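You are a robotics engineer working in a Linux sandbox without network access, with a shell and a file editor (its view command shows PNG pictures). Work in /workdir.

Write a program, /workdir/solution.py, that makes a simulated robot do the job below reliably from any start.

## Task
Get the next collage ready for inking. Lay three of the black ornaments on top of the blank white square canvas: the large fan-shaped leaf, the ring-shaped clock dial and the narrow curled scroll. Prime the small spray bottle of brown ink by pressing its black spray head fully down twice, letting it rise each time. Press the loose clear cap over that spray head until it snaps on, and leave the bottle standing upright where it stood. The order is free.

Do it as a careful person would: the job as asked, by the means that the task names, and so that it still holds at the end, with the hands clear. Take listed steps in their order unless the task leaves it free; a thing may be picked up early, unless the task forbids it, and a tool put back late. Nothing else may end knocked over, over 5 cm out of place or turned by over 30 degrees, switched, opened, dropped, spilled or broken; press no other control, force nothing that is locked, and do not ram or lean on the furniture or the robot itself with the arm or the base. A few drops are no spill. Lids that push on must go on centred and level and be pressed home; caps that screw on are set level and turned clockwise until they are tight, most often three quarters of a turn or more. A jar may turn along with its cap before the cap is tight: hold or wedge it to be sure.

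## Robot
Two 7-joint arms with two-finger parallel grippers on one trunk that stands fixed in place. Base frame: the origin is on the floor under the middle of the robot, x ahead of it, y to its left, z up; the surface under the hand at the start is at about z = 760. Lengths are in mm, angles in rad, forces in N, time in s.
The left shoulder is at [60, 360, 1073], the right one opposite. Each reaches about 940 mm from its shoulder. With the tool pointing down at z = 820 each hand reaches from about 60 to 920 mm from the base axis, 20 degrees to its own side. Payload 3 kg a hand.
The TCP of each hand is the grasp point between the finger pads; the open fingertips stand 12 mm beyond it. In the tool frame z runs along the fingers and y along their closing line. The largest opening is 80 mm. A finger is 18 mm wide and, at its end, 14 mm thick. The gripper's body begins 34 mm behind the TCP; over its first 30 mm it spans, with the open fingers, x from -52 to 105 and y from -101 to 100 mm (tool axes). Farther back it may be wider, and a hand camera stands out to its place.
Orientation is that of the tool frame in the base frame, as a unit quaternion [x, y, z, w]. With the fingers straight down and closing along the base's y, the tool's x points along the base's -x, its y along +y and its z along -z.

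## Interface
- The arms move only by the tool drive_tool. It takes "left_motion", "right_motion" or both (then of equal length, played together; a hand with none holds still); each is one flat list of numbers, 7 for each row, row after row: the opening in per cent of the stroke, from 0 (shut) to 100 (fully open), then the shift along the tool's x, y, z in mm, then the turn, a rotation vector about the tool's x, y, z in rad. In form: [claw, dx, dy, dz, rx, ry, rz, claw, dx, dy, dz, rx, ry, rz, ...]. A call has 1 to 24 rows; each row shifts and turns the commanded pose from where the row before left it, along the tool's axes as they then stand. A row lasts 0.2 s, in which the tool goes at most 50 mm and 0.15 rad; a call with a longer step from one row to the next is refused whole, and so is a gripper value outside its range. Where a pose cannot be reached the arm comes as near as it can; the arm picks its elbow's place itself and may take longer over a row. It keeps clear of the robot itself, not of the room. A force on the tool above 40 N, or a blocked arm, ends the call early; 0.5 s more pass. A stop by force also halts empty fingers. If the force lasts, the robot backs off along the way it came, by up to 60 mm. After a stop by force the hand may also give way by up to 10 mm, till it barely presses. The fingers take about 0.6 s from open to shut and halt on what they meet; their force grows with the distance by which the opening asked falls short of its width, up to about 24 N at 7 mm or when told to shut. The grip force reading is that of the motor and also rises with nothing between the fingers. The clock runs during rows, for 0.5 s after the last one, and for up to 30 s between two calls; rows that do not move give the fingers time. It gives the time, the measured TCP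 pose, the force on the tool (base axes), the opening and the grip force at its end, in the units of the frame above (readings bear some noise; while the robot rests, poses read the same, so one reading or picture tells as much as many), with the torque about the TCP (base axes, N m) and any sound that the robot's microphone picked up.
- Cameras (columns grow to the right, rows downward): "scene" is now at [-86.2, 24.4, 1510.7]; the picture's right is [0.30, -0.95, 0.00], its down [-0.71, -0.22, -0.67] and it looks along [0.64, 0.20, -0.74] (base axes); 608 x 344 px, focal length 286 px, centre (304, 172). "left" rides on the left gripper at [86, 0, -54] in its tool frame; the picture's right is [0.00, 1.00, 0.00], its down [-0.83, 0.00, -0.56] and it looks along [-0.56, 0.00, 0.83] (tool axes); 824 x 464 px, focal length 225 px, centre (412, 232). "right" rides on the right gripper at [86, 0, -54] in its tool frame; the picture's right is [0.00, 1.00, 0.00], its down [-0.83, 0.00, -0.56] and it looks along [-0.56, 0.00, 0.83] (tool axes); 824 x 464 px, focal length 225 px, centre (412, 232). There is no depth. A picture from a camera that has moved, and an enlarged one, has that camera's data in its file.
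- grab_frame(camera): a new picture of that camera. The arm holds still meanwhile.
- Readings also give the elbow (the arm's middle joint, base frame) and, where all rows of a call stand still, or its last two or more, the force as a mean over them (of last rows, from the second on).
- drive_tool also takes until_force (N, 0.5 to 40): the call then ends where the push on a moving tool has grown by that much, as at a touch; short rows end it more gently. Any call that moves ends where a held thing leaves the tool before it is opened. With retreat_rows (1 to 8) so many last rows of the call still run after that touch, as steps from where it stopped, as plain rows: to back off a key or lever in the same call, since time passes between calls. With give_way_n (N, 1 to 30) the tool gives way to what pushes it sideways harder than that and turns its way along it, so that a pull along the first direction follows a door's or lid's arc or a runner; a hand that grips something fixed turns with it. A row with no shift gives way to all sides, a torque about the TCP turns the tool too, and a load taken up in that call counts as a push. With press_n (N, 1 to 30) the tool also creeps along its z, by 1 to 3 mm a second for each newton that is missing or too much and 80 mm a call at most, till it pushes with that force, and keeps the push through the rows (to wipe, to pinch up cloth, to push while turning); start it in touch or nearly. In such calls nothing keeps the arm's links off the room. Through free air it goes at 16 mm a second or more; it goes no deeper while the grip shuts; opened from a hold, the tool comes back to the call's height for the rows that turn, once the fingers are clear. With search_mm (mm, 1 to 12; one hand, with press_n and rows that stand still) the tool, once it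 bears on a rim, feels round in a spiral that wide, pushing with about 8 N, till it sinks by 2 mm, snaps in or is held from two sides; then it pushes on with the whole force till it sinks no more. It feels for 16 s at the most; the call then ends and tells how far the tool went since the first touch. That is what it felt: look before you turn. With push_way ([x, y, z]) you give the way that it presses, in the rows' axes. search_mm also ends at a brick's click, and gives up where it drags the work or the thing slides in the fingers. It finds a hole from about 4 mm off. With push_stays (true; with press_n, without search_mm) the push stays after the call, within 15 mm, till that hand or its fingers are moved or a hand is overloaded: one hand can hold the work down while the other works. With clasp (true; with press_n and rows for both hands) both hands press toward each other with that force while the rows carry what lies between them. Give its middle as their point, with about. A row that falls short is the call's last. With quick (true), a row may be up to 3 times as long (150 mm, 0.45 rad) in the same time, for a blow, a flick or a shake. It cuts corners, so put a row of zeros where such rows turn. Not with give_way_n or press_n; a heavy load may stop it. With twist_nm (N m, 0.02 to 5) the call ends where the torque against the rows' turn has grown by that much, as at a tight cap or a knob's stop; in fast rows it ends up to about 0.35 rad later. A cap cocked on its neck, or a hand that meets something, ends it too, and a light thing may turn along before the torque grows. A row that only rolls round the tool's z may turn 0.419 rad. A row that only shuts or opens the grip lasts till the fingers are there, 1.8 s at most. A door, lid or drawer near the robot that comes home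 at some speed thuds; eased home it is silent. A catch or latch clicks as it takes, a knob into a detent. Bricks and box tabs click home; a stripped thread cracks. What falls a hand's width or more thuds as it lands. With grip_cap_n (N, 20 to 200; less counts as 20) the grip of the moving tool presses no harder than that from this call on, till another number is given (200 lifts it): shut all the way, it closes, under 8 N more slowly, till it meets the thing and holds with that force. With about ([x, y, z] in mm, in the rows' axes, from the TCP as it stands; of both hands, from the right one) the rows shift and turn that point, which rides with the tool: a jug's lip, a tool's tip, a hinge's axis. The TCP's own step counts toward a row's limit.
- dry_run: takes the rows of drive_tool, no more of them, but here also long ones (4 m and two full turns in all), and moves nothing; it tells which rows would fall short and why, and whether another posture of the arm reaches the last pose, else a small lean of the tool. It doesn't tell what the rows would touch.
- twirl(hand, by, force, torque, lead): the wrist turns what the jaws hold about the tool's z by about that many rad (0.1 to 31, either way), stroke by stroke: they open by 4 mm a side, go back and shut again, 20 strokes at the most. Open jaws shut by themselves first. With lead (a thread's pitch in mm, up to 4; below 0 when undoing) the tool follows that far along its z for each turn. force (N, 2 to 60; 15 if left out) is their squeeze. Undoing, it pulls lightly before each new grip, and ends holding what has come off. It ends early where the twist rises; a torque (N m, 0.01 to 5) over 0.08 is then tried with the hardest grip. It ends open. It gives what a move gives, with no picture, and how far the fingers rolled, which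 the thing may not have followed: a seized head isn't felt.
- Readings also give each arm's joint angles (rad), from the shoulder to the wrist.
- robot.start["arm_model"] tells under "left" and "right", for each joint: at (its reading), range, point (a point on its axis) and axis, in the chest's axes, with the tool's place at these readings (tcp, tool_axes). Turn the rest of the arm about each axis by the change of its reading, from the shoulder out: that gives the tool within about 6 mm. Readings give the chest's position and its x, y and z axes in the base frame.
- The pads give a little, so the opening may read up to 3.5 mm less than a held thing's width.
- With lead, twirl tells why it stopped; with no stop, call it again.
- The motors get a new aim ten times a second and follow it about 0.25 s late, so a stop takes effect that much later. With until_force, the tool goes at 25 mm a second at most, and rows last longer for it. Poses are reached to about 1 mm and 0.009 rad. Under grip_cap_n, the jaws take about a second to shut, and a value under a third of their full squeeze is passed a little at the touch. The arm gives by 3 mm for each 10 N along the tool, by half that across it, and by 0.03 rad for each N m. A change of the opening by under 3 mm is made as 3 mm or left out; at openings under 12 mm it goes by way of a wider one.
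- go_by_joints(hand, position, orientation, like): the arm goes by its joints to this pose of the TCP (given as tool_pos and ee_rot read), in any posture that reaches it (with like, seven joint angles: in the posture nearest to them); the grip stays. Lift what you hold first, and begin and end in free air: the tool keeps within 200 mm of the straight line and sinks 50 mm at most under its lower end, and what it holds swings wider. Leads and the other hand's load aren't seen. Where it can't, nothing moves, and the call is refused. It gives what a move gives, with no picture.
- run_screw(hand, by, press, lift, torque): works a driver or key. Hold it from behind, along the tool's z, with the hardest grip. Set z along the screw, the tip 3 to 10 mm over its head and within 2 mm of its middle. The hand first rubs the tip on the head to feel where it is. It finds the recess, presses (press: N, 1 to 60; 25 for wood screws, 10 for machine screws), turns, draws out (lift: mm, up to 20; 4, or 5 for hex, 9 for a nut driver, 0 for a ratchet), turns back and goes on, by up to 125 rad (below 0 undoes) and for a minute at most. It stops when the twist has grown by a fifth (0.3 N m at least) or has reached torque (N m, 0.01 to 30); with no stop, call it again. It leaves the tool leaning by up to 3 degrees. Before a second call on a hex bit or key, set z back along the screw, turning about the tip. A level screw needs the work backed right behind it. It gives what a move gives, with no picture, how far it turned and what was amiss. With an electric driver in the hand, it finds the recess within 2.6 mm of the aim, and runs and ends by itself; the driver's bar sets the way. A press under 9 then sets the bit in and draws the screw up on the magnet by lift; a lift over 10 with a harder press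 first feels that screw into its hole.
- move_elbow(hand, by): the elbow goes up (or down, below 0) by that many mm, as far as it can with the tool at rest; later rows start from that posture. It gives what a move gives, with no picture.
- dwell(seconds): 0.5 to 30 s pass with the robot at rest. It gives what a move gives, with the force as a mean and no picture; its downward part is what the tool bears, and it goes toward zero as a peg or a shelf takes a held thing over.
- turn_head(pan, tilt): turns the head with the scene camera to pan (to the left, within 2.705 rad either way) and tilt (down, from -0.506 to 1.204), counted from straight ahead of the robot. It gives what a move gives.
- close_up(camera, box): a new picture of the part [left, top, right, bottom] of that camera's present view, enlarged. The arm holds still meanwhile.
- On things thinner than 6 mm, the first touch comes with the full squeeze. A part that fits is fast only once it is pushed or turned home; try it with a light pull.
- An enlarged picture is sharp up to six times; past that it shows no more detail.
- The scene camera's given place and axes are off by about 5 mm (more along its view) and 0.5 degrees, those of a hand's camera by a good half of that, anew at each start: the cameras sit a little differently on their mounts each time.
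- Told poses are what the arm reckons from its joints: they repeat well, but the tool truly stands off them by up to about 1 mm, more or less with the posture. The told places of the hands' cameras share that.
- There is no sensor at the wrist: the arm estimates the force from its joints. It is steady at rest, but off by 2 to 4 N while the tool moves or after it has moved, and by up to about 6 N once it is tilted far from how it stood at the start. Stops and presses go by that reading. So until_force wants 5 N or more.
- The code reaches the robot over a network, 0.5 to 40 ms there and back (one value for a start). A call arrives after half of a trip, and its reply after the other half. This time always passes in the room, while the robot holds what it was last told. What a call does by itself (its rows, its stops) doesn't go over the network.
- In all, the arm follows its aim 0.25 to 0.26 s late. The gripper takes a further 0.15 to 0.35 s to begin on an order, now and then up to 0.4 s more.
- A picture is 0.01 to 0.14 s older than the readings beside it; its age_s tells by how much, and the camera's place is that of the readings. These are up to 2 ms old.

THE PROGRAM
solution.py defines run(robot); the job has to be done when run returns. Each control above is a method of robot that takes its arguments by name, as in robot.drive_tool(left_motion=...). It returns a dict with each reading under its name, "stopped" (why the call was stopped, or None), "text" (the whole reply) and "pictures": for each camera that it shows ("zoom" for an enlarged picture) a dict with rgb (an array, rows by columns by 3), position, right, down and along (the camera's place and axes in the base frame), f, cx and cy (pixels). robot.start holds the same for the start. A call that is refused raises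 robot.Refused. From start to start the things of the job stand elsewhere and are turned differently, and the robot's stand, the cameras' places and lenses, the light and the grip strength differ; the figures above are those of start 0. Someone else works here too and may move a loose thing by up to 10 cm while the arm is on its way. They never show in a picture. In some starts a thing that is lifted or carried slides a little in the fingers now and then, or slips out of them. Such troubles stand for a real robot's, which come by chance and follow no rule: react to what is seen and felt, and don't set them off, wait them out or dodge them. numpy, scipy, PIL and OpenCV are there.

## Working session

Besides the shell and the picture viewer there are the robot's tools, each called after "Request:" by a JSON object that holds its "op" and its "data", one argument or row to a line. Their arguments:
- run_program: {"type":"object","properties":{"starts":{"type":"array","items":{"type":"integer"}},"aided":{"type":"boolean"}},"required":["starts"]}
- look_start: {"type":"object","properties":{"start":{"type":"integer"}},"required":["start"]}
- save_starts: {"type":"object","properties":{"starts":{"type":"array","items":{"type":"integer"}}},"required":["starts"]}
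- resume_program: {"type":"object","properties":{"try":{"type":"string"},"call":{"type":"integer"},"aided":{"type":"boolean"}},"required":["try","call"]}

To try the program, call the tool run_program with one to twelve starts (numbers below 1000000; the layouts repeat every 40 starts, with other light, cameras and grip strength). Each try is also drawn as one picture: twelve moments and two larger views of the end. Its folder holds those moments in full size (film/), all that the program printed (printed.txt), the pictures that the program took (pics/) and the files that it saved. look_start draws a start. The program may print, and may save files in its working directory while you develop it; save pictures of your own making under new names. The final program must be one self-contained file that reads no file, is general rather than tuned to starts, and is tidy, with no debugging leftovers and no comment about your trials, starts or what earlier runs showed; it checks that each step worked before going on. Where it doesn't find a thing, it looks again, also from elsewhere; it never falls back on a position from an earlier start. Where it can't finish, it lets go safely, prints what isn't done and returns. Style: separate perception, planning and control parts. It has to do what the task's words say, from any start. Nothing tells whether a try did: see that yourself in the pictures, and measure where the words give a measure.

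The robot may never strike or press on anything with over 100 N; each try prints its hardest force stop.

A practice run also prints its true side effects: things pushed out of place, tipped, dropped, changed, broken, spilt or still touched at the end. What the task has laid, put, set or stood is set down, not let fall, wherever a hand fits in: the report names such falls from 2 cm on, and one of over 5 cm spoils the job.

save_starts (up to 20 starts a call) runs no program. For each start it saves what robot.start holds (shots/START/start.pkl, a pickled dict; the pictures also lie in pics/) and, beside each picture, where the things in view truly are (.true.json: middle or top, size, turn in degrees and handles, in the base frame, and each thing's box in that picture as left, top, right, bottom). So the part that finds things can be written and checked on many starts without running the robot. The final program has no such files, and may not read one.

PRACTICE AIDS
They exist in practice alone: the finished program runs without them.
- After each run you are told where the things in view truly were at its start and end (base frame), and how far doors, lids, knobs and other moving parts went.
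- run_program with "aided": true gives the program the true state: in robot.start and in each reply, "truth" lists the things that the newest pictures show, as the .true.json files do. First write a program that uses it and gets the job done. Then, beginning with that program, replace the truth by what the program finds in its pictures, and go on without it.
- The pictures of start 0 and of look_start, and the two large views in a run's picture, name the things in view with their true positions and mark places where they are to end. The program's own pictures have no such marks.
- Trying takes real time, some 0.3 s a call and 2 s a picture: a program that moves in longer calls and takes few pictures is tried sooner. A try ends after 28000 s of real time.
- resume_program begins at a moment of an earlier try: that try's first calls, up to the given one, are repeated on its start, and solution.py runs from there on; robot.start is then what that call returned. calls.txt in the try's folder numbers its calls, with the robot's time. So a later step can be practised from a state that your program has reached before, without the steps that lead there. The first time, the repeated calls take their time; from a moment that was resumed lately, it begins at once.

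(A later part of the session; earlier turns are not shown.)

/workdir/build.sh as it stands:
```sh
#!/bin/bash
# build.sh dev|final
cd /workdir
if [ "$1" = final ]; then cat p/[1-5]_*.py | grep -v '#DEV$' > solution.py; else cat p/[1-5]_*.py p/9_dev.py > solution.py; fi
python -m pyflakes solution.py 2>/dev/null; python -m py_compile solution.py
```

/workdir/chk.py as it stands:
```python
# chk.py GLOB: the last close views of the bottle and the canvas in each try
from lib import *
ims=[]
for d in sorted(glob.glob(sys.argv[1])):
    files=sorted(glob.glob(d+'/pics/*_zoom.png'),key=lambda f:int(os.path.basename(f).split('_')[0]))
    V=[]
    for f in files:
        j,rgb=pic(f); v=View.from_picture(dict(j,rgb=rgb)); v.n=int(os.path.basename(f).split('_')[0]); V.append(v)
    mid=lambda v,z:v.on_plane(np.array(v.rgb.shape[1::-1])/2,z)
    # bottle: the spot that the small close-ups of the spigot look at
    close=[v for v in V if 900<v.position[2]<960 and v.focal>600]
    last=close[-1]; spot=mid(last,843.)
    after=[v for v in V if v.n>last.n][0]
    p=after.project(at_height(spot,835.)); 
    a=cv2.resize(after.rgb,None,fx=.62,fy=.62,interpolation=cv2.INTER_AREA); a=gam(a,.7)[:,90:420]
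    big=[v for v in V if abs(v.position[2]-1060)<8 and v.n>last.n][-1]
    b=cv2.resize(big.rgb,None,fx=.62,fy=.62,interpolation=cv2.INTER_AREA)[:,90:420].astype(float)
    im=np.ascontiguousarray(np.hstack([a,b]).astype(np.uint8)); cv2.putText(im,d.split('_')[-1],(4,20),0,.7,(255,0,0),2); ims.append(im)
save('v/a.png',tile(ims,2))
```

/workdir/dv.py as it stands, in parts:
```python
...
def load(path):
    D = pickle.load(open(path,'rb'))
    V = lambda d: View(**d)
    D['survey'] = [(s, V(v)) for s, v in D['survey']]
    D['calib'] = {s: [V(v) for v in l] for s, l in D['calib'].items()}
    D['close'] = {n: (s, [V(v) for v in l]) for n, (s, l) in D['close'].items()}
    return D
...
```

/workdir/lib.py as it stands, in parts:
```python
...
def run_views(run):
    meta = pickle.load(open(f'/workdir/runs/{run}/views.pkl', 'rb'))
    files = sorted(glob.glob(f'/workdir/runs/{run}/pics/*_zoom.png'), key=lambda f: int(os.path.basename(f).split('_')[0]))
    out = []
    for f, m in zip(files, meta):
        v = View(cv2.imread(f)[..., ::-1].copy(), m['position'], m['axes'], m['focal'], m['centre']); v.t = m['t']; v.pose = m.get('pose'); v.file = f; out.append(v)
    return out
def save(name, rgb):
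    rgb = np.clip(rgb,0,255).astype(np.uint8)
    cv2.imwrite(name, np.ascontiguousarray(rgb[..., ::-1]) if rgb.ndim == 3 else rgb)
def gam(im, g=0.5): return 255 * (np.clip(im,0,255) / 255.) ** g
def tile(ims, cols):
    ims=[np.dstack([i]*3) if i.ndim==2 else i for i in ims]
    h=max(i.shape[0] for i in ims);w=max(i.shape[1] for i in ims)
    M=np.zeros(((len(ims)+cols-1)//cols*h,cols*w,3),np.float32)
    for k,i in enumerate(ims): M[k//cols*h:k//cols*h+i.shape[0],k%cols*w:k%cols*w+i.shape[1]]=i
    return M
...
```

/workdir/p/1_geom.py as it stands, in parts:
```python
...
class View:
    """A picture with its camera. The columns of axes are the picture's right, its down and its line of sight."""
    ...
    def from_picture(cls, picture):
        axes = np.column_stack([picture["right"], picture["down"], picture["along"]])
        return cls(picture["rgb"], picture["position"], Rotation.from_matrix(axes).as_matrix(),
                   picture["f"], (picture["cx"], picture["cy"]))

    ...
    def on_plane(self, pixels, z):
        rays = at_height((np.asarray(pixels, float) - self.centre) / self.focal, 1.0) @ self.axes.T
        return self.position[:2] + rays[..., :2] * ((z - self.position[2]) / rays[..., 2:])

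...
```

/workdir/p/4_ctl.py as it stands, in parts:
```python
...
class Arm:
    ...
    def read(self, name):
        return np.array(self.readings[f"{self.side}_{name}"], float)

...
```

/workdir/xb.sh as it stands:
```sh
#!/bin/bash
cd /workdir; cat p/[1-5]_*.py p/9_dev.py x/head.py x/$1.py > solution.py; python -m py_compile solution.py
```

View /workdir/v/a.png

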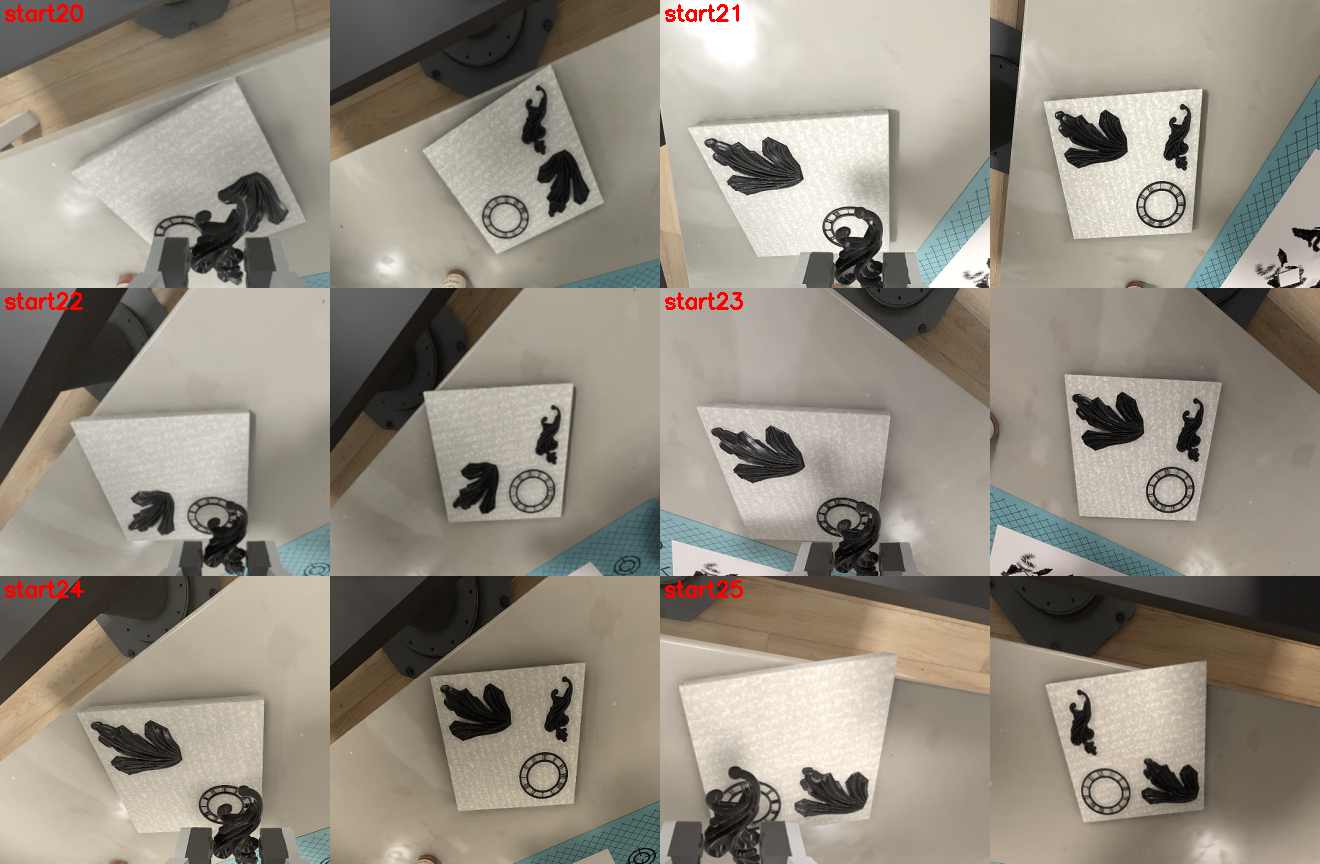

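```bash
cd /workdir; python - <<'EOF'
s=open('chk.py').read()
s=s.replace("close=[v for v in V if 900<v.position[2]<960 and v.focal>600]","close=[v for v in V if 900<v.position[2]<945 and v.focal>850]")
s=s.replace("a=cv2.resize(after.rgb,None,fx=.62,fy=.62,interpolation=cv2.INTER_AREA); a=gam(a,.7)[:,90:420]","a=gam(cv2.resize(after.rgb,None,fx=.62,fy=.62,interpolation=cv2.INTER_AREA),.7)[:,120:390]; print(d,last.n,after.n,spot.round(),len(close))")
open('chk.py','w').write(s)
EOF
python chk.py 'runs/046_*'
```

```text
runs/046_start20 125 156 [ 420. -121.] 1
runs/046_start21 186 218 [469. -25.] 3
runs/046_start22 132 167 [418. -75.] 1
runs/046_start23 135 172 [ 473. -125.] 1
runs/046_start24 132 163 [ 419. -125.] 1
runs/046_start25 129 157 [418. -76.] 1
```

View /workdir/v/a.png

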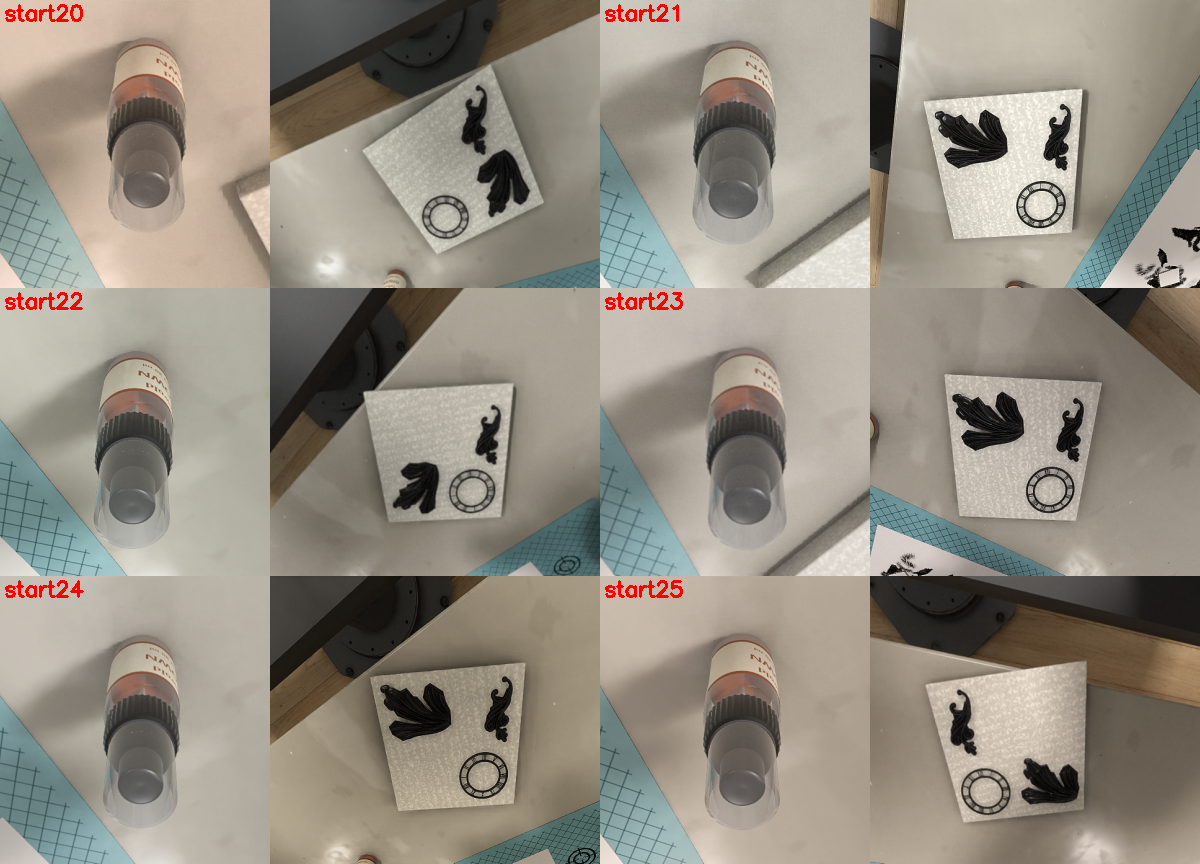

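Request:
{"op": "run_program", "data": {
  "starts": [26,27,28,29,30,31,32]
}}

```text
start 26: the program ran to its end; ended at 695 s after 454 calls; force stops 0; side effects: violet tipped; violet was pushed out of place; violet was pushed out of place; violet was pushed out of place; violet was pushed out of place; picture: runs/047_start26/film.png
truly, at the start (base frame, mm): acanthus leaf ornament middle [682.0, 122.0, 764.0], turned -90.0 degrees; blank canvas middle [403.0, 263.0, 768.0], turned -99.0 degrees; clock dial ornament middle [595.0, 69.0, 763.0], turned 130.0 degrees; scroll ornament middle [700.0, 42.0, 763.0], turned -90.0 degrees; brown ink mister spray head middle [420.0, -70.0, 859.0], slid to -0.0 (shut 0.0, open 5.0); brown ink mister pump collar middle [420.0, -70.0, 806.0], turned -90.0 degrees; paper violet middle [616.0, 328.0, 789.0], turned -90.0 degrees; paper violet middle [558.0, 342.0, 789.0], turned -90.0 degrees; teal ink mister spray head middle [580.0, -380.0, 859.0], slid to -0.0 (shut 0.0, open 5.0); teal ink mister clear overcap middle [580.0, -380.0, 856.0], turned -90.0 degrees; paper violet middle [593.0, 371.0, 789.0], turned -90.0 degrees; paper violet middle [639.0, 376.0, 789.0], turned -90.0 degrees; trinket dish middle [593.0, 371.0, 782.0], turned -90.0 degrees; pressed sisal pad middle [593.0, 371.0, 774.0], turned -90.0 degrees; teal ink mister pump collar middle [580.0, -380.0, 806.0], turned -90.0 degrees; paper violet middle [556.0, 398.0, 789.0], turned -90.0 degrees
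truly, at the end (base frame, mm): acanthus leaf ornament middle [436.0, 210.0, 779.0], turned -68.0 degrees; blank canvas middle [403.0, 263.0, 768.0], turned -99.0 degrees; clock dial ornament middle [392.0, 268.0, 778.0], turned 137.0 degrees; scroll ornament middle [448.0, 309.0, 779.0], turned -74.0 degrees; brown ink mister pump collar middle [420.0, -70.0, 806.0], turned -90.0 degrees
truly, parts that move: brown ink mister spray head slides from 0 (shut) to 5 (open) mm: -0 at the start, -0 to 5 on the way, -0 at the end; teal ink mister spray head slides from 0 (shut) to 5 (open) mm: -0 at the start, -0 to -0 on the way, -0 at the end; water mister spray head slides from 0 (shut) to 5 (open) mm: -0 at the start, -0 to -0 on the way, -0 at the end; heat tool switch slides from 0 (shut) to 8 (open) mm: 0 at the start, 0 to 0 on the way, 0 at the end
Not done: capping the bottle (the bottle was not found)

start 27: the program ran to its end; ended at 394 s after 279 calls; force stops 0; side effects: none; picture: runs/047_start27/film.png
truly, at the start (base frame, mm): acanthus leaf ornament middle [732.0, 122.0, 764.0], turned -90.0 degrees; blank canvas middle [402.0, 178.0, 768.0], turned -13.0 degrees; clock dial ornament middle [593.0, 73.0, 763.0], turned 126.0 degrees; scroll ornament middle [750.0, 42.0, 763.0], turned -90.0 degrees; brown ink mister spray head middle [470.0, -70.0, 859.0], slid to -0.0 (shut 0.0, open 5.0); brown ink mister pump collar middle [470.0, -70.0, 806.0], turned -90.0 degrees; paper violet middle [608.0, 342.0, 789.0], turned -90.0 degrees; paper violet middle [643.0, 372.0, 789.0], turned -90.0 degrees; paper violet middle [665.0, 328.0, 789.0], turned -90.0 degrees; paper violet middle [606.0, 398.0, 789.0], turned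 -90.0 degrees; trinket dish middle [643.0, 372.0, 782.0], turned -90.0 degrees; paper violet middle [689.0, 376.0, 789.0], turned -90.0 degrees; pressed sisal pad middle [643.0, 372.0, 774.0], turned -90.0 degrees; paper violet middle [654.0, 416.0, 789.0], turned -90.0 degrees; cloud cut-out middle [738.0, 332.0, 760.0], turned -90.0 degrees; brown ink mister clear overcap middle [440.0, -170.0, 775.0], turned -90.0 degrees
truly, at the end (base frame, mm): acanthus leaf ornament middle [379.0, 220.0, 779.0], turned -80.0 degrees; blank canvas middle [402.0, 178.0, 768.0], turned -13.0 degrees; clock dial ornament middle [445.0, 202.0, 778.0], turned 138.0 degrees; scroll ornament middle [432.0, 121.0, 779.0], turned -59.0 degrees; brown ink mister pump collar middle [469.0, -71.0, 806.0], turned -90.0 degrees
truly, parts that move: brown ink mister spray head slides from 0 (shut) to 5 (open) mm: -0 at the start, -0 to 5 on the way, -0 at the end; water mister spray head slides from 0 (shut) to 5 (open) mm: -0 at the start, -0 to -0 on the way, -0 at the end; teal ink mister spray head slides from 0 (shut) to 5 (open) mm: -0 at the start, -0 to -0 on the way, -0 at the end

start 28: the program ran to its end; ended at 407 s after 278 calls; force stops 0; side effects: none; picture: runs/047_start28/film.png
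truly, at the start (base frame, mm): acanthus leaf ornament middle [682.0, 122.0, 764.0], turned -90.0 degrees; blank canvas middle [339.0, 141.0, 768.0], turned -113.0 degrees; clock dial ornament middle [701.0, -5.0, 763.0], turned -2.0 degrees; scroll ornament middle [700.0, 42.0, 763.0], turned -90.0 degrees; brown ink mister spray head middle [420.0, -70.0, 859.0], slid to -0.0 (shut 0.0, open 5.0); brown ink mister pump collar middle [420.0, -70.0, 806.0], turned -90.0 degrees; teal ink mister spray head middle [580.0, -380.0, 859.0], slid to -0.0 (shut 0.0, open 5.0); teal ink mister clear overcap middle [580.0, -380.0, 856.0], turned -90.0 degrees; paper violet middle [558.0, 342.0, 789.0], turned -90.0 degrees; teal ink mister pump collar middle [580.0, -380.0, 806.0], turned -90.0 degrees; paper violet middle [616.0, 328.0, 789.0], turned -90.0 degrees; paper violet middle [593.0, 371.0, 789.0], turned -90.0 degrees; brown ink mister clear overcap middle [390.0, -170.0, 775.0], turned -90.0 degrees; paper violet middle [556.0, 398.0, 789.0], turned -90.0 degrees; trinket dish middle [593.0, 371.0, 782.0], turned -90.0 degrees; pressed sisal pad middle [593.0, 371.0, 774.0], turned -90.0 degrees
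truly, at the end (base frame, mm): acanthus leaf ornament middle [286.0, 124.0, 779.0], turned -171.0 degrees; blank canvas middle [339.0, 141.0, 768.0], turned -113.0 degrees; clock dial ornament middle [387.0, 158.0, 778.0], turned 3.0 degrees; scroll ornament middle [332.0, 201.0, 779.0], turned -88.0 degrees; brown ink mister spray head middle [417.0, -72.0, 859.0], slid to -0.0 (shut 0.0, open 5.0); brown ink mister pump collar middle [417.0, -72.0, 806.0], turned -90.0 degrees
truly, parts that move: brown ink mister spray head slides from 0 (shut) to 5 (open) mm: -0 at the start, -0 to 5 on the way, -0 at the end; teal ink mister spray head slides from 0 (shut) to 5 (open) mm: -0 at the start, -0 to -0 on the way, -0 at the end; water mister spray head slides from 0 (shut) to 5 (open) mm: -0 at the start, -0 to -0 on the way, -0 at the end

start 29: the program ran to its end; ended at 409 s after 275 calls; force stops 0; side effects: none; picture: runs/047_start29/film.png
truly, at the start (base frame, mm): acanthus leaf ornament middle [732.0, 72.0, 764.0], turned -90.0 degrees; blank canvas middle [357.0, 265.0, 768.0], turned 26.0 degrees; clock dial ornament middle [669.0, -50.0, 763.0], turned 157.0 degrees; scroll ornament middle [750.0, -8.0, 763.0], turned -90.0 degrees; brown ink mister spray head middle [470.0, -120.0, 859.0], slid to -0.0 (shut 0.0, open 5.0); brown ink mister pump collar middle [470.0, -120.0, 806.0], turned -90.0 degrees; paper violet middle [608.0, 292.0, 789.0], turned -90.0 degrees; paper violet middle [665.0, 278.0, 789.0], turned -90.0 degrees; paper violet middle [606.0, 348.0, 789.0], turned -90.0 degrees; paper violet middle [643.0, 322.0, 789.0], turned -90.0 degrees; teal ink mister spray head middle [630.0, -430.0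, 859.0], slid to -0.0 (shut 0.0, open 5.0); teal ink mister clear overcap middle [630.0, -430.0, 856.0], turned -90.0 degrees; trinket dish middle [643.0, 322.0, 782.0], turned -90.0 degrees; pressed sisal pad middle [643.0, 322.0, 774.0], turned -90.0 degrees; paper violet middle [654.0, 366.0, 789.0], turned -90.0 degrees; paper violet middle [689.0, 326.0, 789.0], turned -90.0 degrees
truly, at the end (base frame, mm): acanthus leaf ornament middle [371.0, 314.0, 779.0], turned -30.0 degrees; blank canvas middle [357.0, 265.0, 768.0], turned 26.0 degrees; clock dial ornament middle [405.0, 247.0, 778.0], turned 157.0 degrees; scroll ornament middle [334.0, 203.0, 779.0], turned -99.0 degrees; brown ink mister spray head middle [468.0, -121.0, 859.0], slid to -0.0 (shut 0.0, open 5.0); brown ink mister pump collar middle [468.0, -121.0, 806.0], turned -91.0 degrees
truly, parts that move: brown ink mister spray head slides from 0 (shut) to 5 (open) mm: -0 at the start, -0 to 5 on the way, -0 at the end; teal ink mister spray head slides from 0 (shut) to 5 (open) mm: -0 at the start, -0 to -0 on the way, -0 at the end; water mister spray head slides from 0 (shut) to 5 (open) mm: -0 at the start, -0 to -0 on the way, -0 at the end

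start 30: the program ran to its end; ended at 398 s after 282 calls; force stops 0; side effects: none; picture: runs/047_start30/film.png
truly, at the start (base frame, mm): acanthus leaf ornament middle [732.0, 122.0, 764.0], turned -90.0 degrees; blank canvas middle [457.0, 281.0, 768.0], turned -89.0 degrees; clock dial ornament middle [724.0, 0.0, 763.0], turned -92.0 degrees; scroll ornament middle [750.0, 42.0, 763.0], turned -90.0 degrees; brown ink mister spray head middle [470.0, -70.0, 859.0], slid to -0.0 (shut 0.0, open 5.0); brown ink mister pump collar middle [470.0, -70.0, 806.0], turned -90.0 degrees; paper violet middle [608.0, 342.0, 789.0], turned -90.0 degrees; paper violet middle [666.0, 328.0, 789.0], turned -90.0 degrees; paper violet middle [643.0, 371.0, 789.0], turned -90.0 degrees; paper violet middle [606.0, 398.0, 789.0], turned -90.0 degrees; trinket dish middle [643.0, 371.0, 782.0], turned -90.0 degrees; pressed sisal pad middle [643.0, 371.0, 774.0], turned -90.0 degrees; paper violet middle [689.0, 376.0, 789.0], turned -90.0 degrees; paper violet middle [654.0, 416.0, 789.0], turned -90.0 degrees; cloud cut-out middle [738.0, 332.0, 760.0], turned -90.0 degrees; stout mushroom cut-out middle [759.0, 269.0, 761.0], turned -90.0 degrees
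truly, at the end (base frame, mm): acanthus leaf ornament middle [492.0, 318.0, 779.0], turned -62.0 degrees; blank canvas middle [457.0, 281.0, 768.0], turned -89.0 degrees; clock dial ornament middle [492.0, 246.0, 778.0], turned -92.0 degrees; scroll ornament middle [416.0, 324.0, 779.0], turned -95.0 degrees; brown ink mister pump collar middle [467.0, -71.0, 806.0], turned -89.0 degrees
truly, parts that move: brown ink mister spray head slides from 0 (shut) to 5 (open) mm: -0 at the start, -0 to 5 on the way, -0 at the end; teal ink mister spray head slides from 0 (shut) to 5 (open) mm: -0 at the start, -0 to -0 on the way, -0 at the end

start 31: the program ran to its end; ended at 396 s after 273 calls; force stops 0; side effects: none; picture: runs/047_start31/film.png
truly, at the start (base frame, mm): acanthus leaf ornament middle [682.0, 122.0, 764.0], turned -90.0 degrees; blank canvas middle [403.0, 51.0, 768.0], turned 88.0 degrees; clock dial ornament middle [642.0, 48.0, 763.0], turned 142.0 degrees; scroll ornament middle [700.0, 42.0, 763.0], turned -90.0 degrees; brown ink mister spray head middle [420.0, -70.0, 859.0], slid to -0.0 (shut 0.0, open 5.0); brown ink mister pump collar middle [420.0, -70.0, 806.0], turned -90.0 degrees; teal ink mister spray head middle [580.0, -380.0, 859.0], slid to -0.0 (shut 0.0, open 5.0); teal ink mister clear overcap middle [580.0, -380.0, 856.0], turned -90.0 degrees; paper violet middle [558.0, 342.0, 789.0], turned -90.0 degrees; paper violet middle [615.0, 328.0, 789.0], turned -90.0 degrees; teal ink mister pump collar middle [580.0, -380.0, 806.0], turned -90.0 degrees; paper violet middle [593.0, 372.0, 789.0], turned -90.0 degrees; trinket dish middle [593.0, 372.0, 782.0], turned -90.0 degrees; pressed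 sisal pad middle [593.0, 372.0, 774.0], turned -90.0 degrees; paper violet middle [639.0, 376.0, 789.0], turned -90.0 degrees; paper violet middle [556.0, 398.0, 789.0], turned -90.0 degrees
truly, at the end (base frame, mm): acanthus leaf ornament middle [363.0, 81.0, 779.0], turned 17.0 degrees; blank canvas middle [403.0, 51.0, 768.0], turned 88.0 degrees; clock dial ornament middle [439.0, 87.0, 778.0], turned 136.0 degrees; scroll ornament middle [354.0, 8.0, 779.0], turned -128.0 degrees; brown ink mister pump collar middle [418.0, -71.0, 806.0], turned -90.0 degrees
truly, parts that move: brown ink mister spray head slides from 0 (shut) to 5 (open) mm: -0 at the start, -0 to 5 on the way, -0 at the end; teal ink mister spray head slides from 0 (shut) to 5 (open) mm: -0 at the start, -0 to -0 on the way, -0 at the end; water mister spray head slides from 0 (shut) to 5 (open) mm: -0 at the start, -0 to -0 on the way, -0 at the end

start 32: the program ran to its end; ended at 405 s after 280 calls; force stops 0; side effects: none; picture: runs/047_start32/film.png
truly, at the start (base frame, mm): acanthus leaf ornament middle [732.0, 122.0, 764.0], turned -90.0 degrees; blank canvas middle [366.0, 106.0, 768.0], turned 18.0 degrees; clock dial ornament middle [574.0, 128.0, 763.0], turned -49.0 degrees; scroll ornament middle [750.0, 42.0, 763.0], turned -90.0 degrees; brown ink mister spray head middle [470.0, -70.0, 859.0], slid to -0.0 (shut 0.0, open 5.0); brown ink mister pump collar middle [470.0, -70.0, 806.0], turned -90.0 degrees; teal ink mister spray head middle [630.0, -380.0, 859.0], slid to -0.0 (shut 0.0, open 5.0); teal ink mister clear overcap middle [630.0, -380.0, 856.0], turned -90.0 degrees; paper violet middle [608.0, 342.0, 789.0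], turned -90.0 degrees; teal ink mister pump collar middle [630.0, -380.0, 806.0], turned -90.0 degrees; paper violet middle [666.0, 328.0, 789.0], turned -90.0 degrees; brown ink mister clear overcap middle [440.0, -170.0, 775.0], turned -90.0 degrees; paper violet middle [643.0, 371.0, 789.0], turned -90.0 degrees; brown ink mister middle [470.0, -70.0, 797.0], turned -90.0 degrees; trinket dish middle [643.0, 371.0, 782.0], turned -90.0 degrees; paper violet middle [606.0, 398.0, 789.0], turned -90.0 degrees
truly, at the end (base frame, mm): acanthus leaf ornament middle [390.0, 153.0, 779.0], turned -40.0 degrees; blank canvas middle [366.0, 106.0, 768.0], turned 18.0 degrees; clock dial ornament middle [413.0, 82.0, 778.0], turned -50.0 degrees; scroll ornament middle [335.0, 50.0, 779.0], turned -108.0 degrees; brown ink mister spray head middle [471.0, -71.0, 859.0], slid to -0.0 (shut 0.0, open 5.0); brown ink mister pump collar middle [471.0, -71.0, 806.0], turned -90.0 degrees
truly, parts that move: brown ink mister spray head slides from 0 (shut) to 5 (open) mm: -0 at the start, -0 to 5 on the way, -0 at the end; teal ink mister spray head slides from 0 (shut) to 5 (open) mm: -0 at the start, -0 to -0 on the way, -0 at the end; water mister spray head slides from 0 (shut) to 5 (open) mm: -0 at the start, -0 to -0 on the way, -0 at the end
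```

View /workdir/runs/047_start26/film.png

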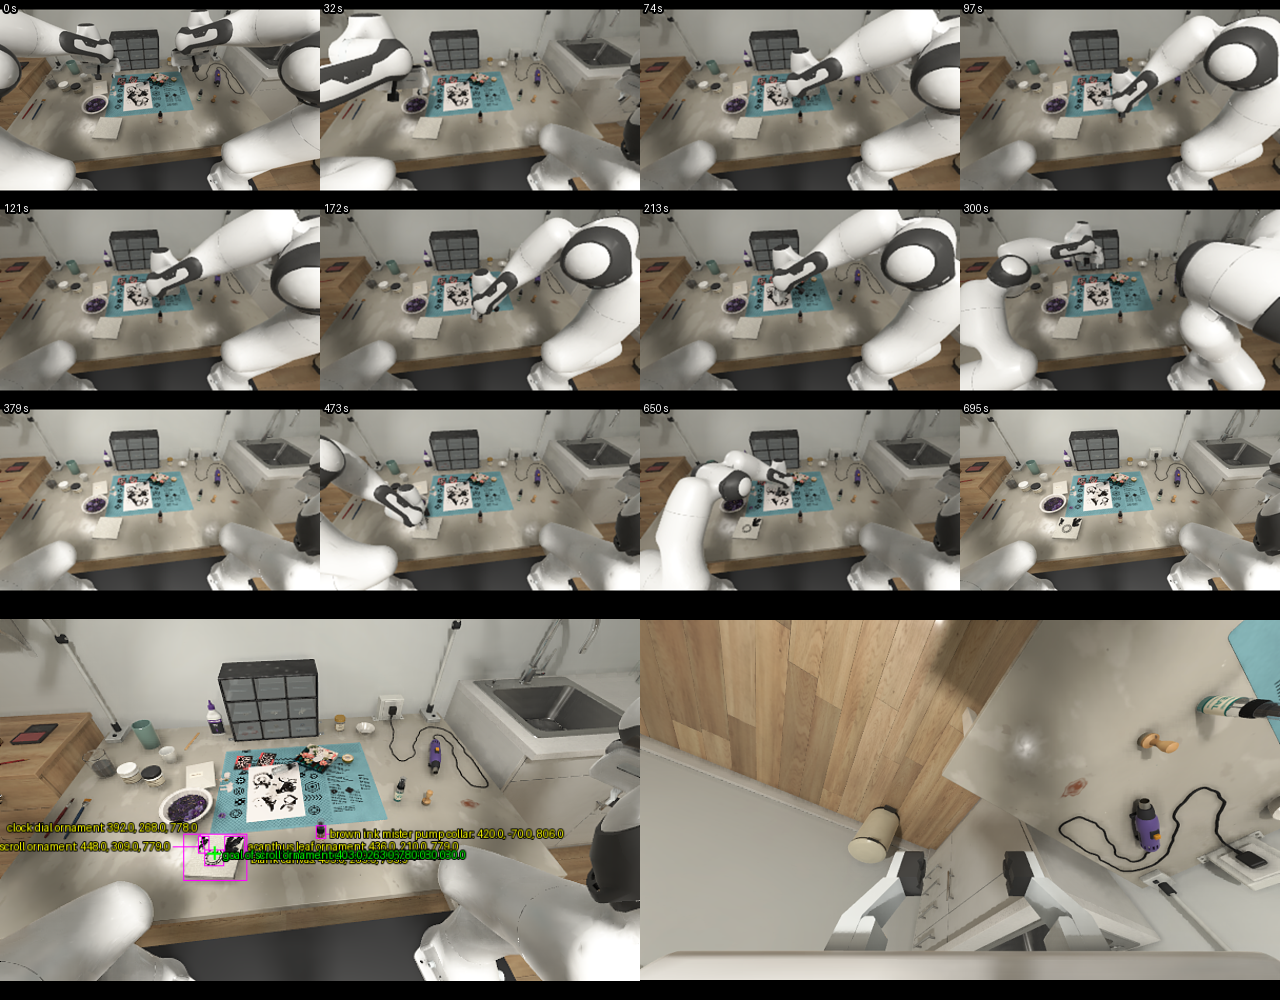

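```bash
cd /workdir; python - <<'EOF'
from lib import *
d='runs/047_start26'
T={int(l.split()[0]):float(l.split()[1]) for l in open(d+'/calls.txt')}
files=sorted(glob.glob(d+'/pics/*_zoom.png'),key=lambda f:int(os.path.basename(f).split('_')[0]))
for f in files:
    j=json.load(open(f.replace('.png','.json'))); n=int(os.path.basename(f).split('_')[0])
    v=View.from_picture(dict(j,rgb=None))
    print(n,T[n],np.round(j['position']).astype(int),v.on_plane([412,232],770).round().astype(int),round(j['f']),end=' | ')
EOF
```

```text
4 11.1 [ 620   60 1021] [628  65] 567 | 6 14.7 [514 118 979] [592  69] 604 | 9 18.2 [ 627   80 1081] [617  75] 596 | 11 27.1 [ 660   57 1000] [638  63] 564 | 15 31.9 [ 639  241 1180] [685 241] 464 | 17 35.9 [ 450  239 1180] [495 238] 465 | 20 42.8 [ 260  240 1181] [301 242] 468 | 25 53.4 [ 624  -62 1018] [632 -68] 574 | 28 62.6 [ 514 -117  980] [592 -67] 610 | 30 65.1 [ 626  -80 1079] [614 -76] 597 | 33 67.5 [659 -60 999] [637 -66] 564 | 37 74.2 [ 640 -221 1179] [ 685 -219] 464 | 39 77.4 [ 451 -218 1180] [ 494 -220] 466 | 42 80.1 [ 260 -221 1180] [ 305 -220] 466 | 44 82.0 [ 420  -73 1026] [417 -72] 1138 | 47 84.2 [ 340  -73 1026] [441 -70] 1117 | 50 86.5 [334 -72 984] [447 -71] 913 | 106 144.5 [ 420  -72 1026] [417 -72] 1152 | 109 147.4 [ 340  -72 1027] [440 -71] 1130 | 111 150.3 [ 390 -172  985] [ 388 -171] 1186 | 115 154.1 [ 348 -247  909] [ 396 -165] 730 | 121 161.6 [ 376 -146  977] [434 -50] 739 | 126 165.3 [ 376 -147  928] [454 -13] 1338 | 158 195.8 [ 376 -148  928] [455 -13] 1338 | 172 207.5 [ 376 -148  929] [455 -14] 1353 | 205 266.7 [ 419  -71 1026] [417 -77] 835 | 207 269.8 [ 379 -140 1027] [429 -56] 913 | 209 275.6 [ 382 -137 1100] [ 423 -100] 411 | 211 281.7 [ 420  -72 1026] [417 -79] 828 | 213 284.4 [ 381 -142 1026] [429 -56] 913 |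 216 288.7 [ 411 -155 1100] [ 453 -118] 414 | 218 298.0 [ 263 -156 1101] [ 302 -120] 412 | 220 299.6 [ 411   25 1100] [454  61] 413 | 222 301.5 [ 561 -155 1100] [ 604 -119] 413 | 227 313.1 [ 243   42 1100] [279  81] 409 | 231 323.1 [ 414 -208 1098] [ 458 -244] 413 | 233 329.6 [ 264 -206 1100] [ 307 -243] 414 | 235 334.6 [ 542  138 1100] [580  99] 406 | 237 339.5 [ 544 -223 1099] [ 582 -262] 408 | 240 347.2 [ 725  -20 1100] [770 -58] 424 | 244 360.5 [ 411  204 1099] [454 241] 414 | 247 367.5 [ 263  206 1099] [304 242] 414 | 249 373.8 [ 725   22 1102] [769  58] 424 | 252 382.4 [ 861   73 1025] [866  72] 887 | 255 385.1 [ 854   74 1026] [862  74] 877 | 257 388.5 [ 852   89 1027] [856  90] 997 | 261 393.3 [ 412 -386 1100] [ 456 -422] 411 | 264 404.3 [ 714 -208 1100] [ 758 -244] 413 | 271 423.4 [ 562  204 1101] [602 240] 412 | 276 431.3 [ 263 -386 1099] [ 307 -423] 412 | 278 447.2 [ 564 -386 1101] [ 607 -423] 413 | 283 453.8 [ 713  206 1101] [754 241] 413 | 287 461.1 [ 714 -387 1102] [ 757 -423] 416 | 291 466.4 [ 412  385 1101] [454 421] 412 | 293 469.5 [ 263  384 1099] [304 421] 413 | 295 471.7 [ 562  385 1101] [606 422] 416 | 297 474.6 [ 712  384 1100] [754 421] 414 | 302 481.9 [675 112 991] [684 117] 576 | 304 484.1 [750  85 990] [685 114] 606 | 306 486.3 [600 141 990] [678 116] 607 | 309 489.8 [714  49 990] [708  41] 561 | 311 491.9 [672 119 990] [708  46] 600 | 314 496.0 [752 -20 990] [712  38] 600 | 316 498.8 [ 473  304 1058] [438 264] 397 | 318 502.8 [607  74 990] [602  66] 567 | 321 511.2 [569 146 990] [604  72] 600 | 323 516.2 [648   7 990] [608  66] 596 | 326 519.1 [574 152 910] [598  86] 720 | 334 534.4 [416 373 933] [397 312] 319 | 343 543.5 [ 377  338 1061] [416 301] 408 | 345 545.7 [440 307 989] [452 299] 561 | 347 547.9 [365 279 991] [450 304] 592 | 349 550.0 [515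 335 990] [446 302] 590 | 351 552.2 [667 134 990] [674 126] 564 | 353 557.1 [628  65 990] [670 125] 600 | 355 559.0 [707 204 990] [674 134] 593 | 359 563.4 [654 208 910] [682 146] 682 | 373 581.3 [ 465  315 1060] [429 277] 396 | 375 584.4 [463 229 990] [456 222] 558 | 377 586.8 [ 502  276 1100] [463 237] 409 | 379 590.6 [531 271 990] [524 263] 555 | 381 592.9 [468 322 990] [523 268] 590 | 383 595.2 [591 218 990] [529 263] 593 | 385 602.5 [450 308 991] [439 303] 577 | 387 603.9 [370 322 990] [453 302] 614 | 389 606.3 [528 294 990] [440 304] 614 | 391 608.2 [523 274 991] [515 271] 596 | 393 611.3 [445 288 990] [522 269] 657 | 395 613.6 [603 261 990] [522 269] 664 | 399 620.1 [454 314 909] [504 272] 614 | 407 629.0 [ 342  316 1059] [380 277] 397 | 409 631.2 [434 301 990] [442 292] 541 | 411 635.2 [383 240 991] [402 262] 672 | 413 637.2 [486 363 990] [394 254] 660 | 415 639.4 [510 269 990] [516 261] 560 | 417 646.3 [458 206 990] [511 260] 590 | 419 648.2 [562 330 990] [518 268] 590 | 423 654.4 [439 274 908] [504 255] 740 | 433 668.5 [513 202 934] [451 281] 385 | 444 681.5 [ 483  249 1059] [441 273] 421 | 446 683.7 [439 228 991] [428 221] 561 | 448 686.2 [362 257 989] [437 222] 589 | 450 688.4 [514 200 990] [430 224] 593 | 452 690.6 [389 284 990] [401 278] 580 | 454 695.0 [312 271 991] [400 279] 625 | Traceback (most recent call last):
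  File "<stdin>", line 8, in <module>
KeyError: 456
```

```bash
cd /workdir; cat > mont.py <<'EOF'
from lib import *
d=sys.argv[1]; ims=[]
for n in sys.argv[2:]:
    im=cv2.resize(cv2.imread(f'runs/{d}/pics/{int(n):03d}_zoom.png')[...,::-1],None,fx=.55,fy=.55,interpolation=cv2.INTER_AREA)
    im=np.ascontiguousarray(gam(im,.75).astype(np.uint8)); cv2.putText(im,n,(4,20),0,.7,(255,0,0),2); ims.append(im)
save('v/a.png',tile(ims,3))
EOF
python mont.py 047_start26 172 205 207 211 213 334 343 359 373 377 399 407; sed -n '326,376p' runs/047_start26/calls.txt | awk '{printf "%s:%s:%s ",$1,$2,substr($4,1,5)}'
```

```text
326:519.1:drive 327:523.9:go_by 328:525.7:drive 329:525.7:close 330:528.4:drive 331:528.4:close 332:530.9:drive 333:530.9:close 334:534.4:drive 335:534.5:close 336:536.5:drive 337:536.5:close 338:538.7:drive 339:538.7:close 340:541.2:drive 341:541.3:close 342:543.5:drive 343:543.5:close 344:545.7:drive 345:545.7:close 346:547.9:drive 347:547.9:close 348:549.9:drive 349:550.0:close 350:552.1:drive 351:552.2:close 352:554.0:drive 353:557.1:drive 354:557.2:close 355:559.0:drive 356:559.9:drive 357:561.3:drive 358:562.3:drive 359:563.4:drive 360:564.8:drive 361:567.3:drive 362:567.4:close 363:570.0:drive 364:570.1:close 365:572.2:drive 366:572.3:close 367:574.4:drive 368:574.5:close 369:577.1:drive 370:577.1:close 371:579.1:drive 372:579.1:close 373:581.3:drive 374:581.3:close 375:584.4:drive 376:586.8:drive 
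```

View /workdir/v/a.png

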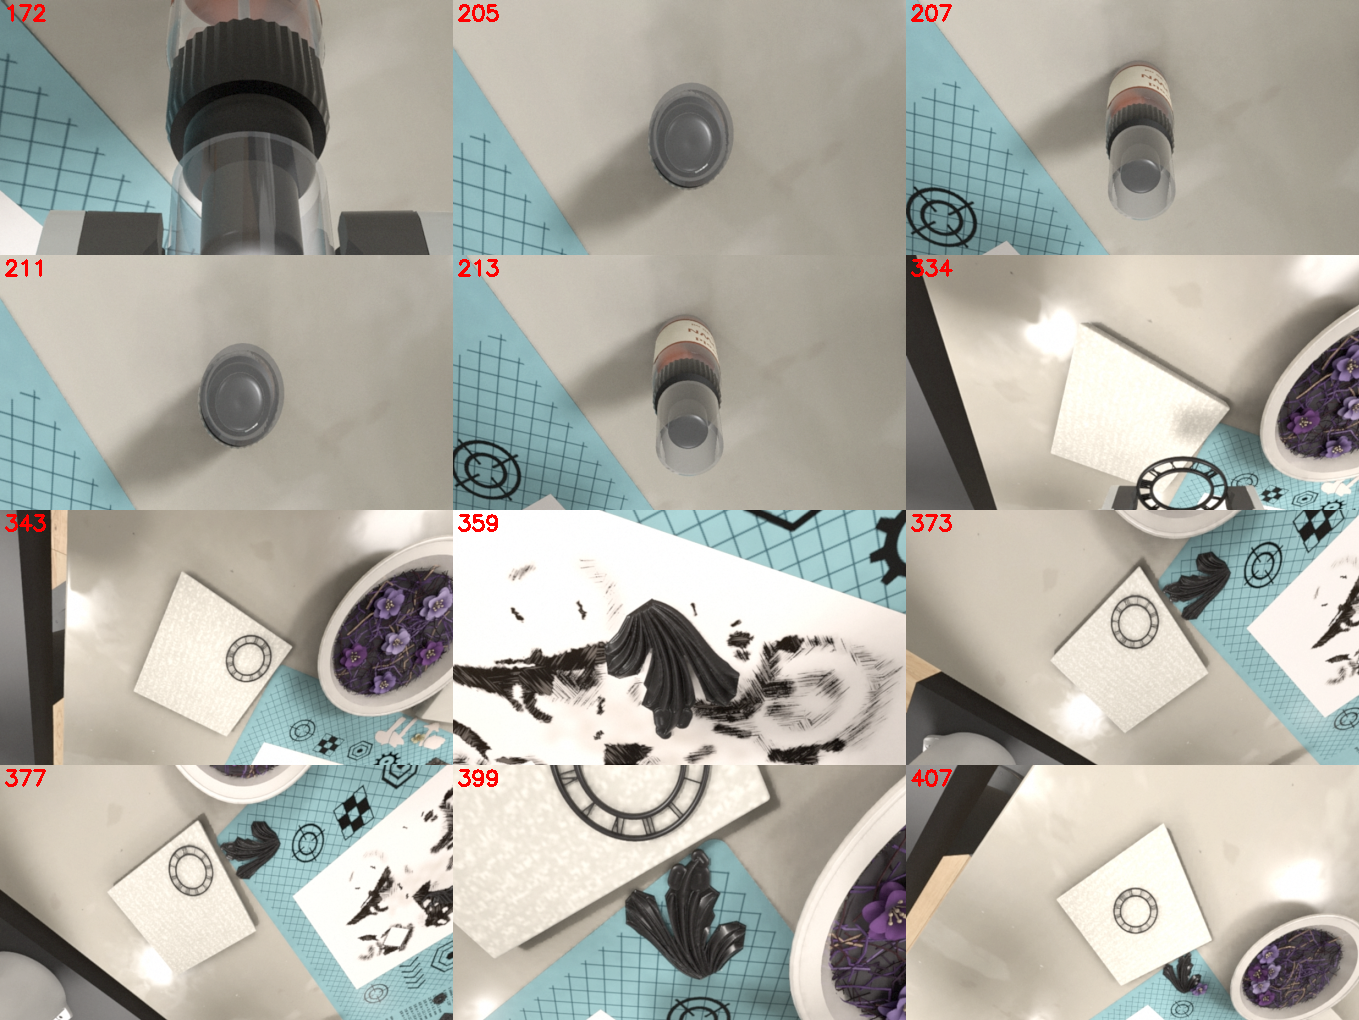

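```bash
cd /workdir; awk '{t=substr($4,1,2); if(t!="dr") printf "%s:%s:%s ",$1,$2,t}' runs/047_start26/calls.txt; echo; ls runs/047_start26/pics | grep -v json | tr '\n' ' ' | cut -c1-700; echo; cat x/head.py; cat x/h2.py; cat xm.sh
```

```text
3:7.5:cl 5:11.2:cl 7:14.8:cl 9:18.2:cl 12:27.1:cl 14:29.5:cl 16:31.9:cl 20:42.8:cl 22:46.4:cl 24:50.0:cl 26:53.4:cl 29:62.7:cl 31:65.1:cl 33:67.5:cl 35:72.4:cl 37:74.2:cl 40:77.5:cl 89:119.6:cl 91:121.4:cl 93:125.5:cl 96:130.3:cl 101:137.6:cl 106:144.5:cl 134:172.9:cl 147:185.5:cl 177:213.0:cl 179:214.8:cl 181:216.8:cl 183:221.6:cl 185:223.4:cl 187:225.4:cl 189:228.1:cl 191:231.1:cl 193:234.3:cl 197:246.5:cl 200:255.7:cl 202:258.5:cl 204:262.7:cl 206:266.7:cl 208:269.9:cl 212:281.7:cl 214:284.4:cl 216:288.7:cl 219:298.0:cl 221:299.7:cl 223:301.5:cl 227:313.1:cl 229:317.1:cl 231:323.1:go 235:334.6:cl 237:339.5:go 240:347.2:cl 242:350.6:cl 246:361.7:cl 250:373.8:cl 253:382.5:cl 255:385.1:cl 257:388.5:cl 259:391.1:cl 263:402.3:cl 265:404.4:cl 267:406.6:cl 270:421.4:cl 272:423.4:cl 274:425.6:cl 276:431.3:cl 278:447.2:cl 280:449.4:cl 282:451.6:cl 285:457.3:cl 293:469.5:cl 301:479.1:cl 303:481.9:cl 305:484.2:cl 307:486.4:cl 309:489.8:cl 311:491.9:cl 313:494.1:cl 316:498.8:cl 327:523.9:go 329:525.7:cl 331:528.4:cl 333:530.9:cl 335:534.5:cl 337:536.5:cl 339:538.7:cl 341:541.3:cl 343:543.5:cl 345:545.7:cl 347:547.9:cl 349:550.0:cl 351:552.2:cl 354:557.2:cl 362:567.4:cl 364:570.1:cl 366:572.3:cl 368:574.5:cl 370:577.1:cl 372:579.1:cl 374:581.3:cl 377:586.8:cl 387:603.9:cl 397:615.8:cl 399:620.1:cl 401:622.1:cl 403:624.3:cl 405:626.8:cl 407:629.0:cl 409:631.2:cl 411:635.2:cl 413:637.2:cl 415:639.4:cl 418:646.4:cl 427:660.7:cl 435:670.7:cl 437:673.3:cl 439:675.4:cl 441:677.5:cl 443:679.5:cl 445:681.5:cl 447:683.7:cl 449:686.2:cl 451:688.4:cl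 453:690.6:cl 
000_left.png 000_right.png 000_scene.png 004_zoom.png 006_zoom.png 009_zoom.png 011_zoom.png 015_zoom.png 017_zoom.png 020_zoom.png 025_zoom.png 028_zoom.png 030_zoom.png 033_zoom.png 037_zoom.png 039_zoom.png 042_zoom.png 044_zoom.png 047_zoom.png 050_zoom.png 106_zoom.png 109_zoom.png 111_zoom.png 115_zoom.png 121_zoom.png 126_zoom.png 158_zoom.png 172_zoom.png 205_zoom.png 207_zoom.png 209_zoom.png 211_zoom.png 213_zoom.png 216_zoom.png 218_zoom.png 220_zoom.png 222_zoom.png 227_zoom.png 231_zoom.png 233_zoom.png 235_zoom.png 237_zoom.png 240_zoom.png 244_zoom.png 247_zoom.png 249_zoom.png 252_zoom.png 255_zoom.png 257_zoom.png 261_zoom.png 264_zoom.png 271_zoom.png 276_zoom.png 278_zoom.


def begin(robot):
    start = dict(robot.start)
    pics = dict(start.get('pictures') or {})
    for side in SHOULDERS:
        if side not in pics:
            r = robot.grab_frame(camera=side); pics[side] = r['pictures'][side]; absorb(r)
    start['pictures'] = pics
    class R:
        def __getattr__(self, n): return getattr(robot, n)
    r = R(); r.start = start
    return r
def brief(arm, tag):
    r = arm.readings; s = arm.side
    log(tag, 'p', r[s + '_tool_pos'], 'tip', round(r[s + '_tool_pos'][2] - TIP, 1), 'F', r[s + '_ft_force'], 'w', r[s + '_width'], 'g', r[s + '_gripper_force'], (r['stopped'] or '')[:70])
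def peek(arm, name, half=50):
    arm.look(square(arm.pose.point - [0, 0, 12], half))
    log('   ', name, true(name), [t.get('foot_top_z') for n, t in STATE['truth'].items() if name in n])
def run(robot):
    mode = MODEX
    robot = begin(robot)
    arm, helper = Arm(robot, 'left'), Arm(robot, 'right')
    arm.opening, helper.opening = 55.98, 0.0
    taken = arm.pose
    pose = Pose([610.0, -104.0, 775.41], azimuth('right', np.array([608.12, -115.27])), (0.12, -0.27))
    helper.jaws(0.0); helper.travel(backed_off(pose)); helper.go(pose.raised(12.0), pace=30.0, rest=1)
    unloaded = helper.push; brief(helper, 'free')
    helper.feel(pose.raised(-6.0)); brief(helper, 'touch')
    helper.press(lambda: False, unloaded, limit=mode, pace=2.0); brief(helper, 'pressed')
    beyond = within_reach('left', taken.moved([66.92, 66.98, 24.0]))
    arm.go(taken.raised(8.0), pace=4.0)
    for share in (1.0,):
        arm.go(taken.raised(8.0).toward(beyond, share), pace=4.0)
        brief(arm, f'share {share}'); log('   helper', arm.readings['right_ft_force'], arm.readings['right_tool_pos'])
        arm.look(square(arm.pose.point - [0, 0, 20], 70)); helper.look(square(helper.pose.point - [0, 0, 12], 60))
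        log('   paper', [t.get('corners') or t for n, t in STATE['truth'].items() if 'paper sheet' in n])
    helper.leave(); arm.look(square(arm.pose.point - [0, 0, 20], 70))
    log('   paper', [t.get('corners') or t for n, t in STATE['truth'].items() if 'paper sheet' in n])
#!/bin/bash
cd /workdir; ./xb.sh $1; sed -i "s/MODEX/$2/" solution.py
```

```bash
cd /workdir; ./build.sh dev; cp solution.py /tmp/dev_sol.py; echo ok
```

```text
ok
```

Request:
{"op": "run_program", "data": {
  "starts": [26],
  "aided": true
}}

```text
start 26: the program ran to its end; ended at 403 s after 271 calls; force stops 0; side effects: none; picture: runs/048_start26/film.png
truly, at the start (base frame, mm): acanthus leaf ornament middle [682.0, 122.0, 764.0], turned -90.0 degrees; blank canvas middle [403.0, 263.0, 768.0], turned -99.0 degrees; clock dial ornament middle [595.0, 69.0, 763.0], turned 130.0 degrees; scroll ornament middle [700.0, 42.0, 763.0], turned -90.0 degrees; brown ink mister spray head middle [420.0, -70.0, 859.0], slid to -0.0 (shut 0.0, open 5.0); brown ink mister pump collar middle [420.0, -70.0, 806.0], turned -90.0 degrees; paper violet middle [616.0, 328.0, 789.0], turned -90.0 degrees; paper violet middle [558.0, 342.0, 789.0], turned -90.0 degrees; teal ink mister spray head middle [580.0, -380.0, 859.0], slid to -0.0 (shut 0.0, open 5.0); teal ink mister clear overcap middle [580.0, -380.0, 856.0], turned -90.0 degrees; paper violet middle [593.0, 371.0, 789.0], turned -90.0 degrees; paper violet middle [639.0, 376.0, 789.0], turned -90.0 degrees; trinket dish middle [593.0, 371.0, 782.0], turned -90.0 degrees; pressed sisal pad middle [593.0, 371.0, 774.0], turned -90.0 degrees; teal ink mister pump collar middle [580.0, -380.0, 806.0], turned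 -90.0 degrees; paper violet middle [556.0, 398.0, 789.0], turned -90.0 degrees
truly, at the end (base frame, mm): acanthus leaf ornament middle [373.0, 306.0, 779.0], turned 21.0 degrees; blank canvas middle [403.0, 263.0, 768.0], turned -99.0 degrees; clock dial ornament middle [444.0, 292.0, 778.0], turned 137.0 degrees; scroll ornament middle [436.0, 205.0, 779.0], turned -57.0 degrees; brown ink mister pump collar middle [417.0, -73.0, 806.0], turned -90.0 degrees
truly, parts that move: brown ink mister spray head slides from 0 (shut) to 5 (open) mm: -0 at the start, -0 to 5 on the way, -0 at the end; teal ink mister spray head slides from 0 (shut) to 5 (open) mm: -0 at the start, -0 to -0 on the way, -0 at the end; water mister spray head slides from 0 (shut) to 5 (open) mm: -0 at the start, -0 to -0 on the way, -0 at the end
```

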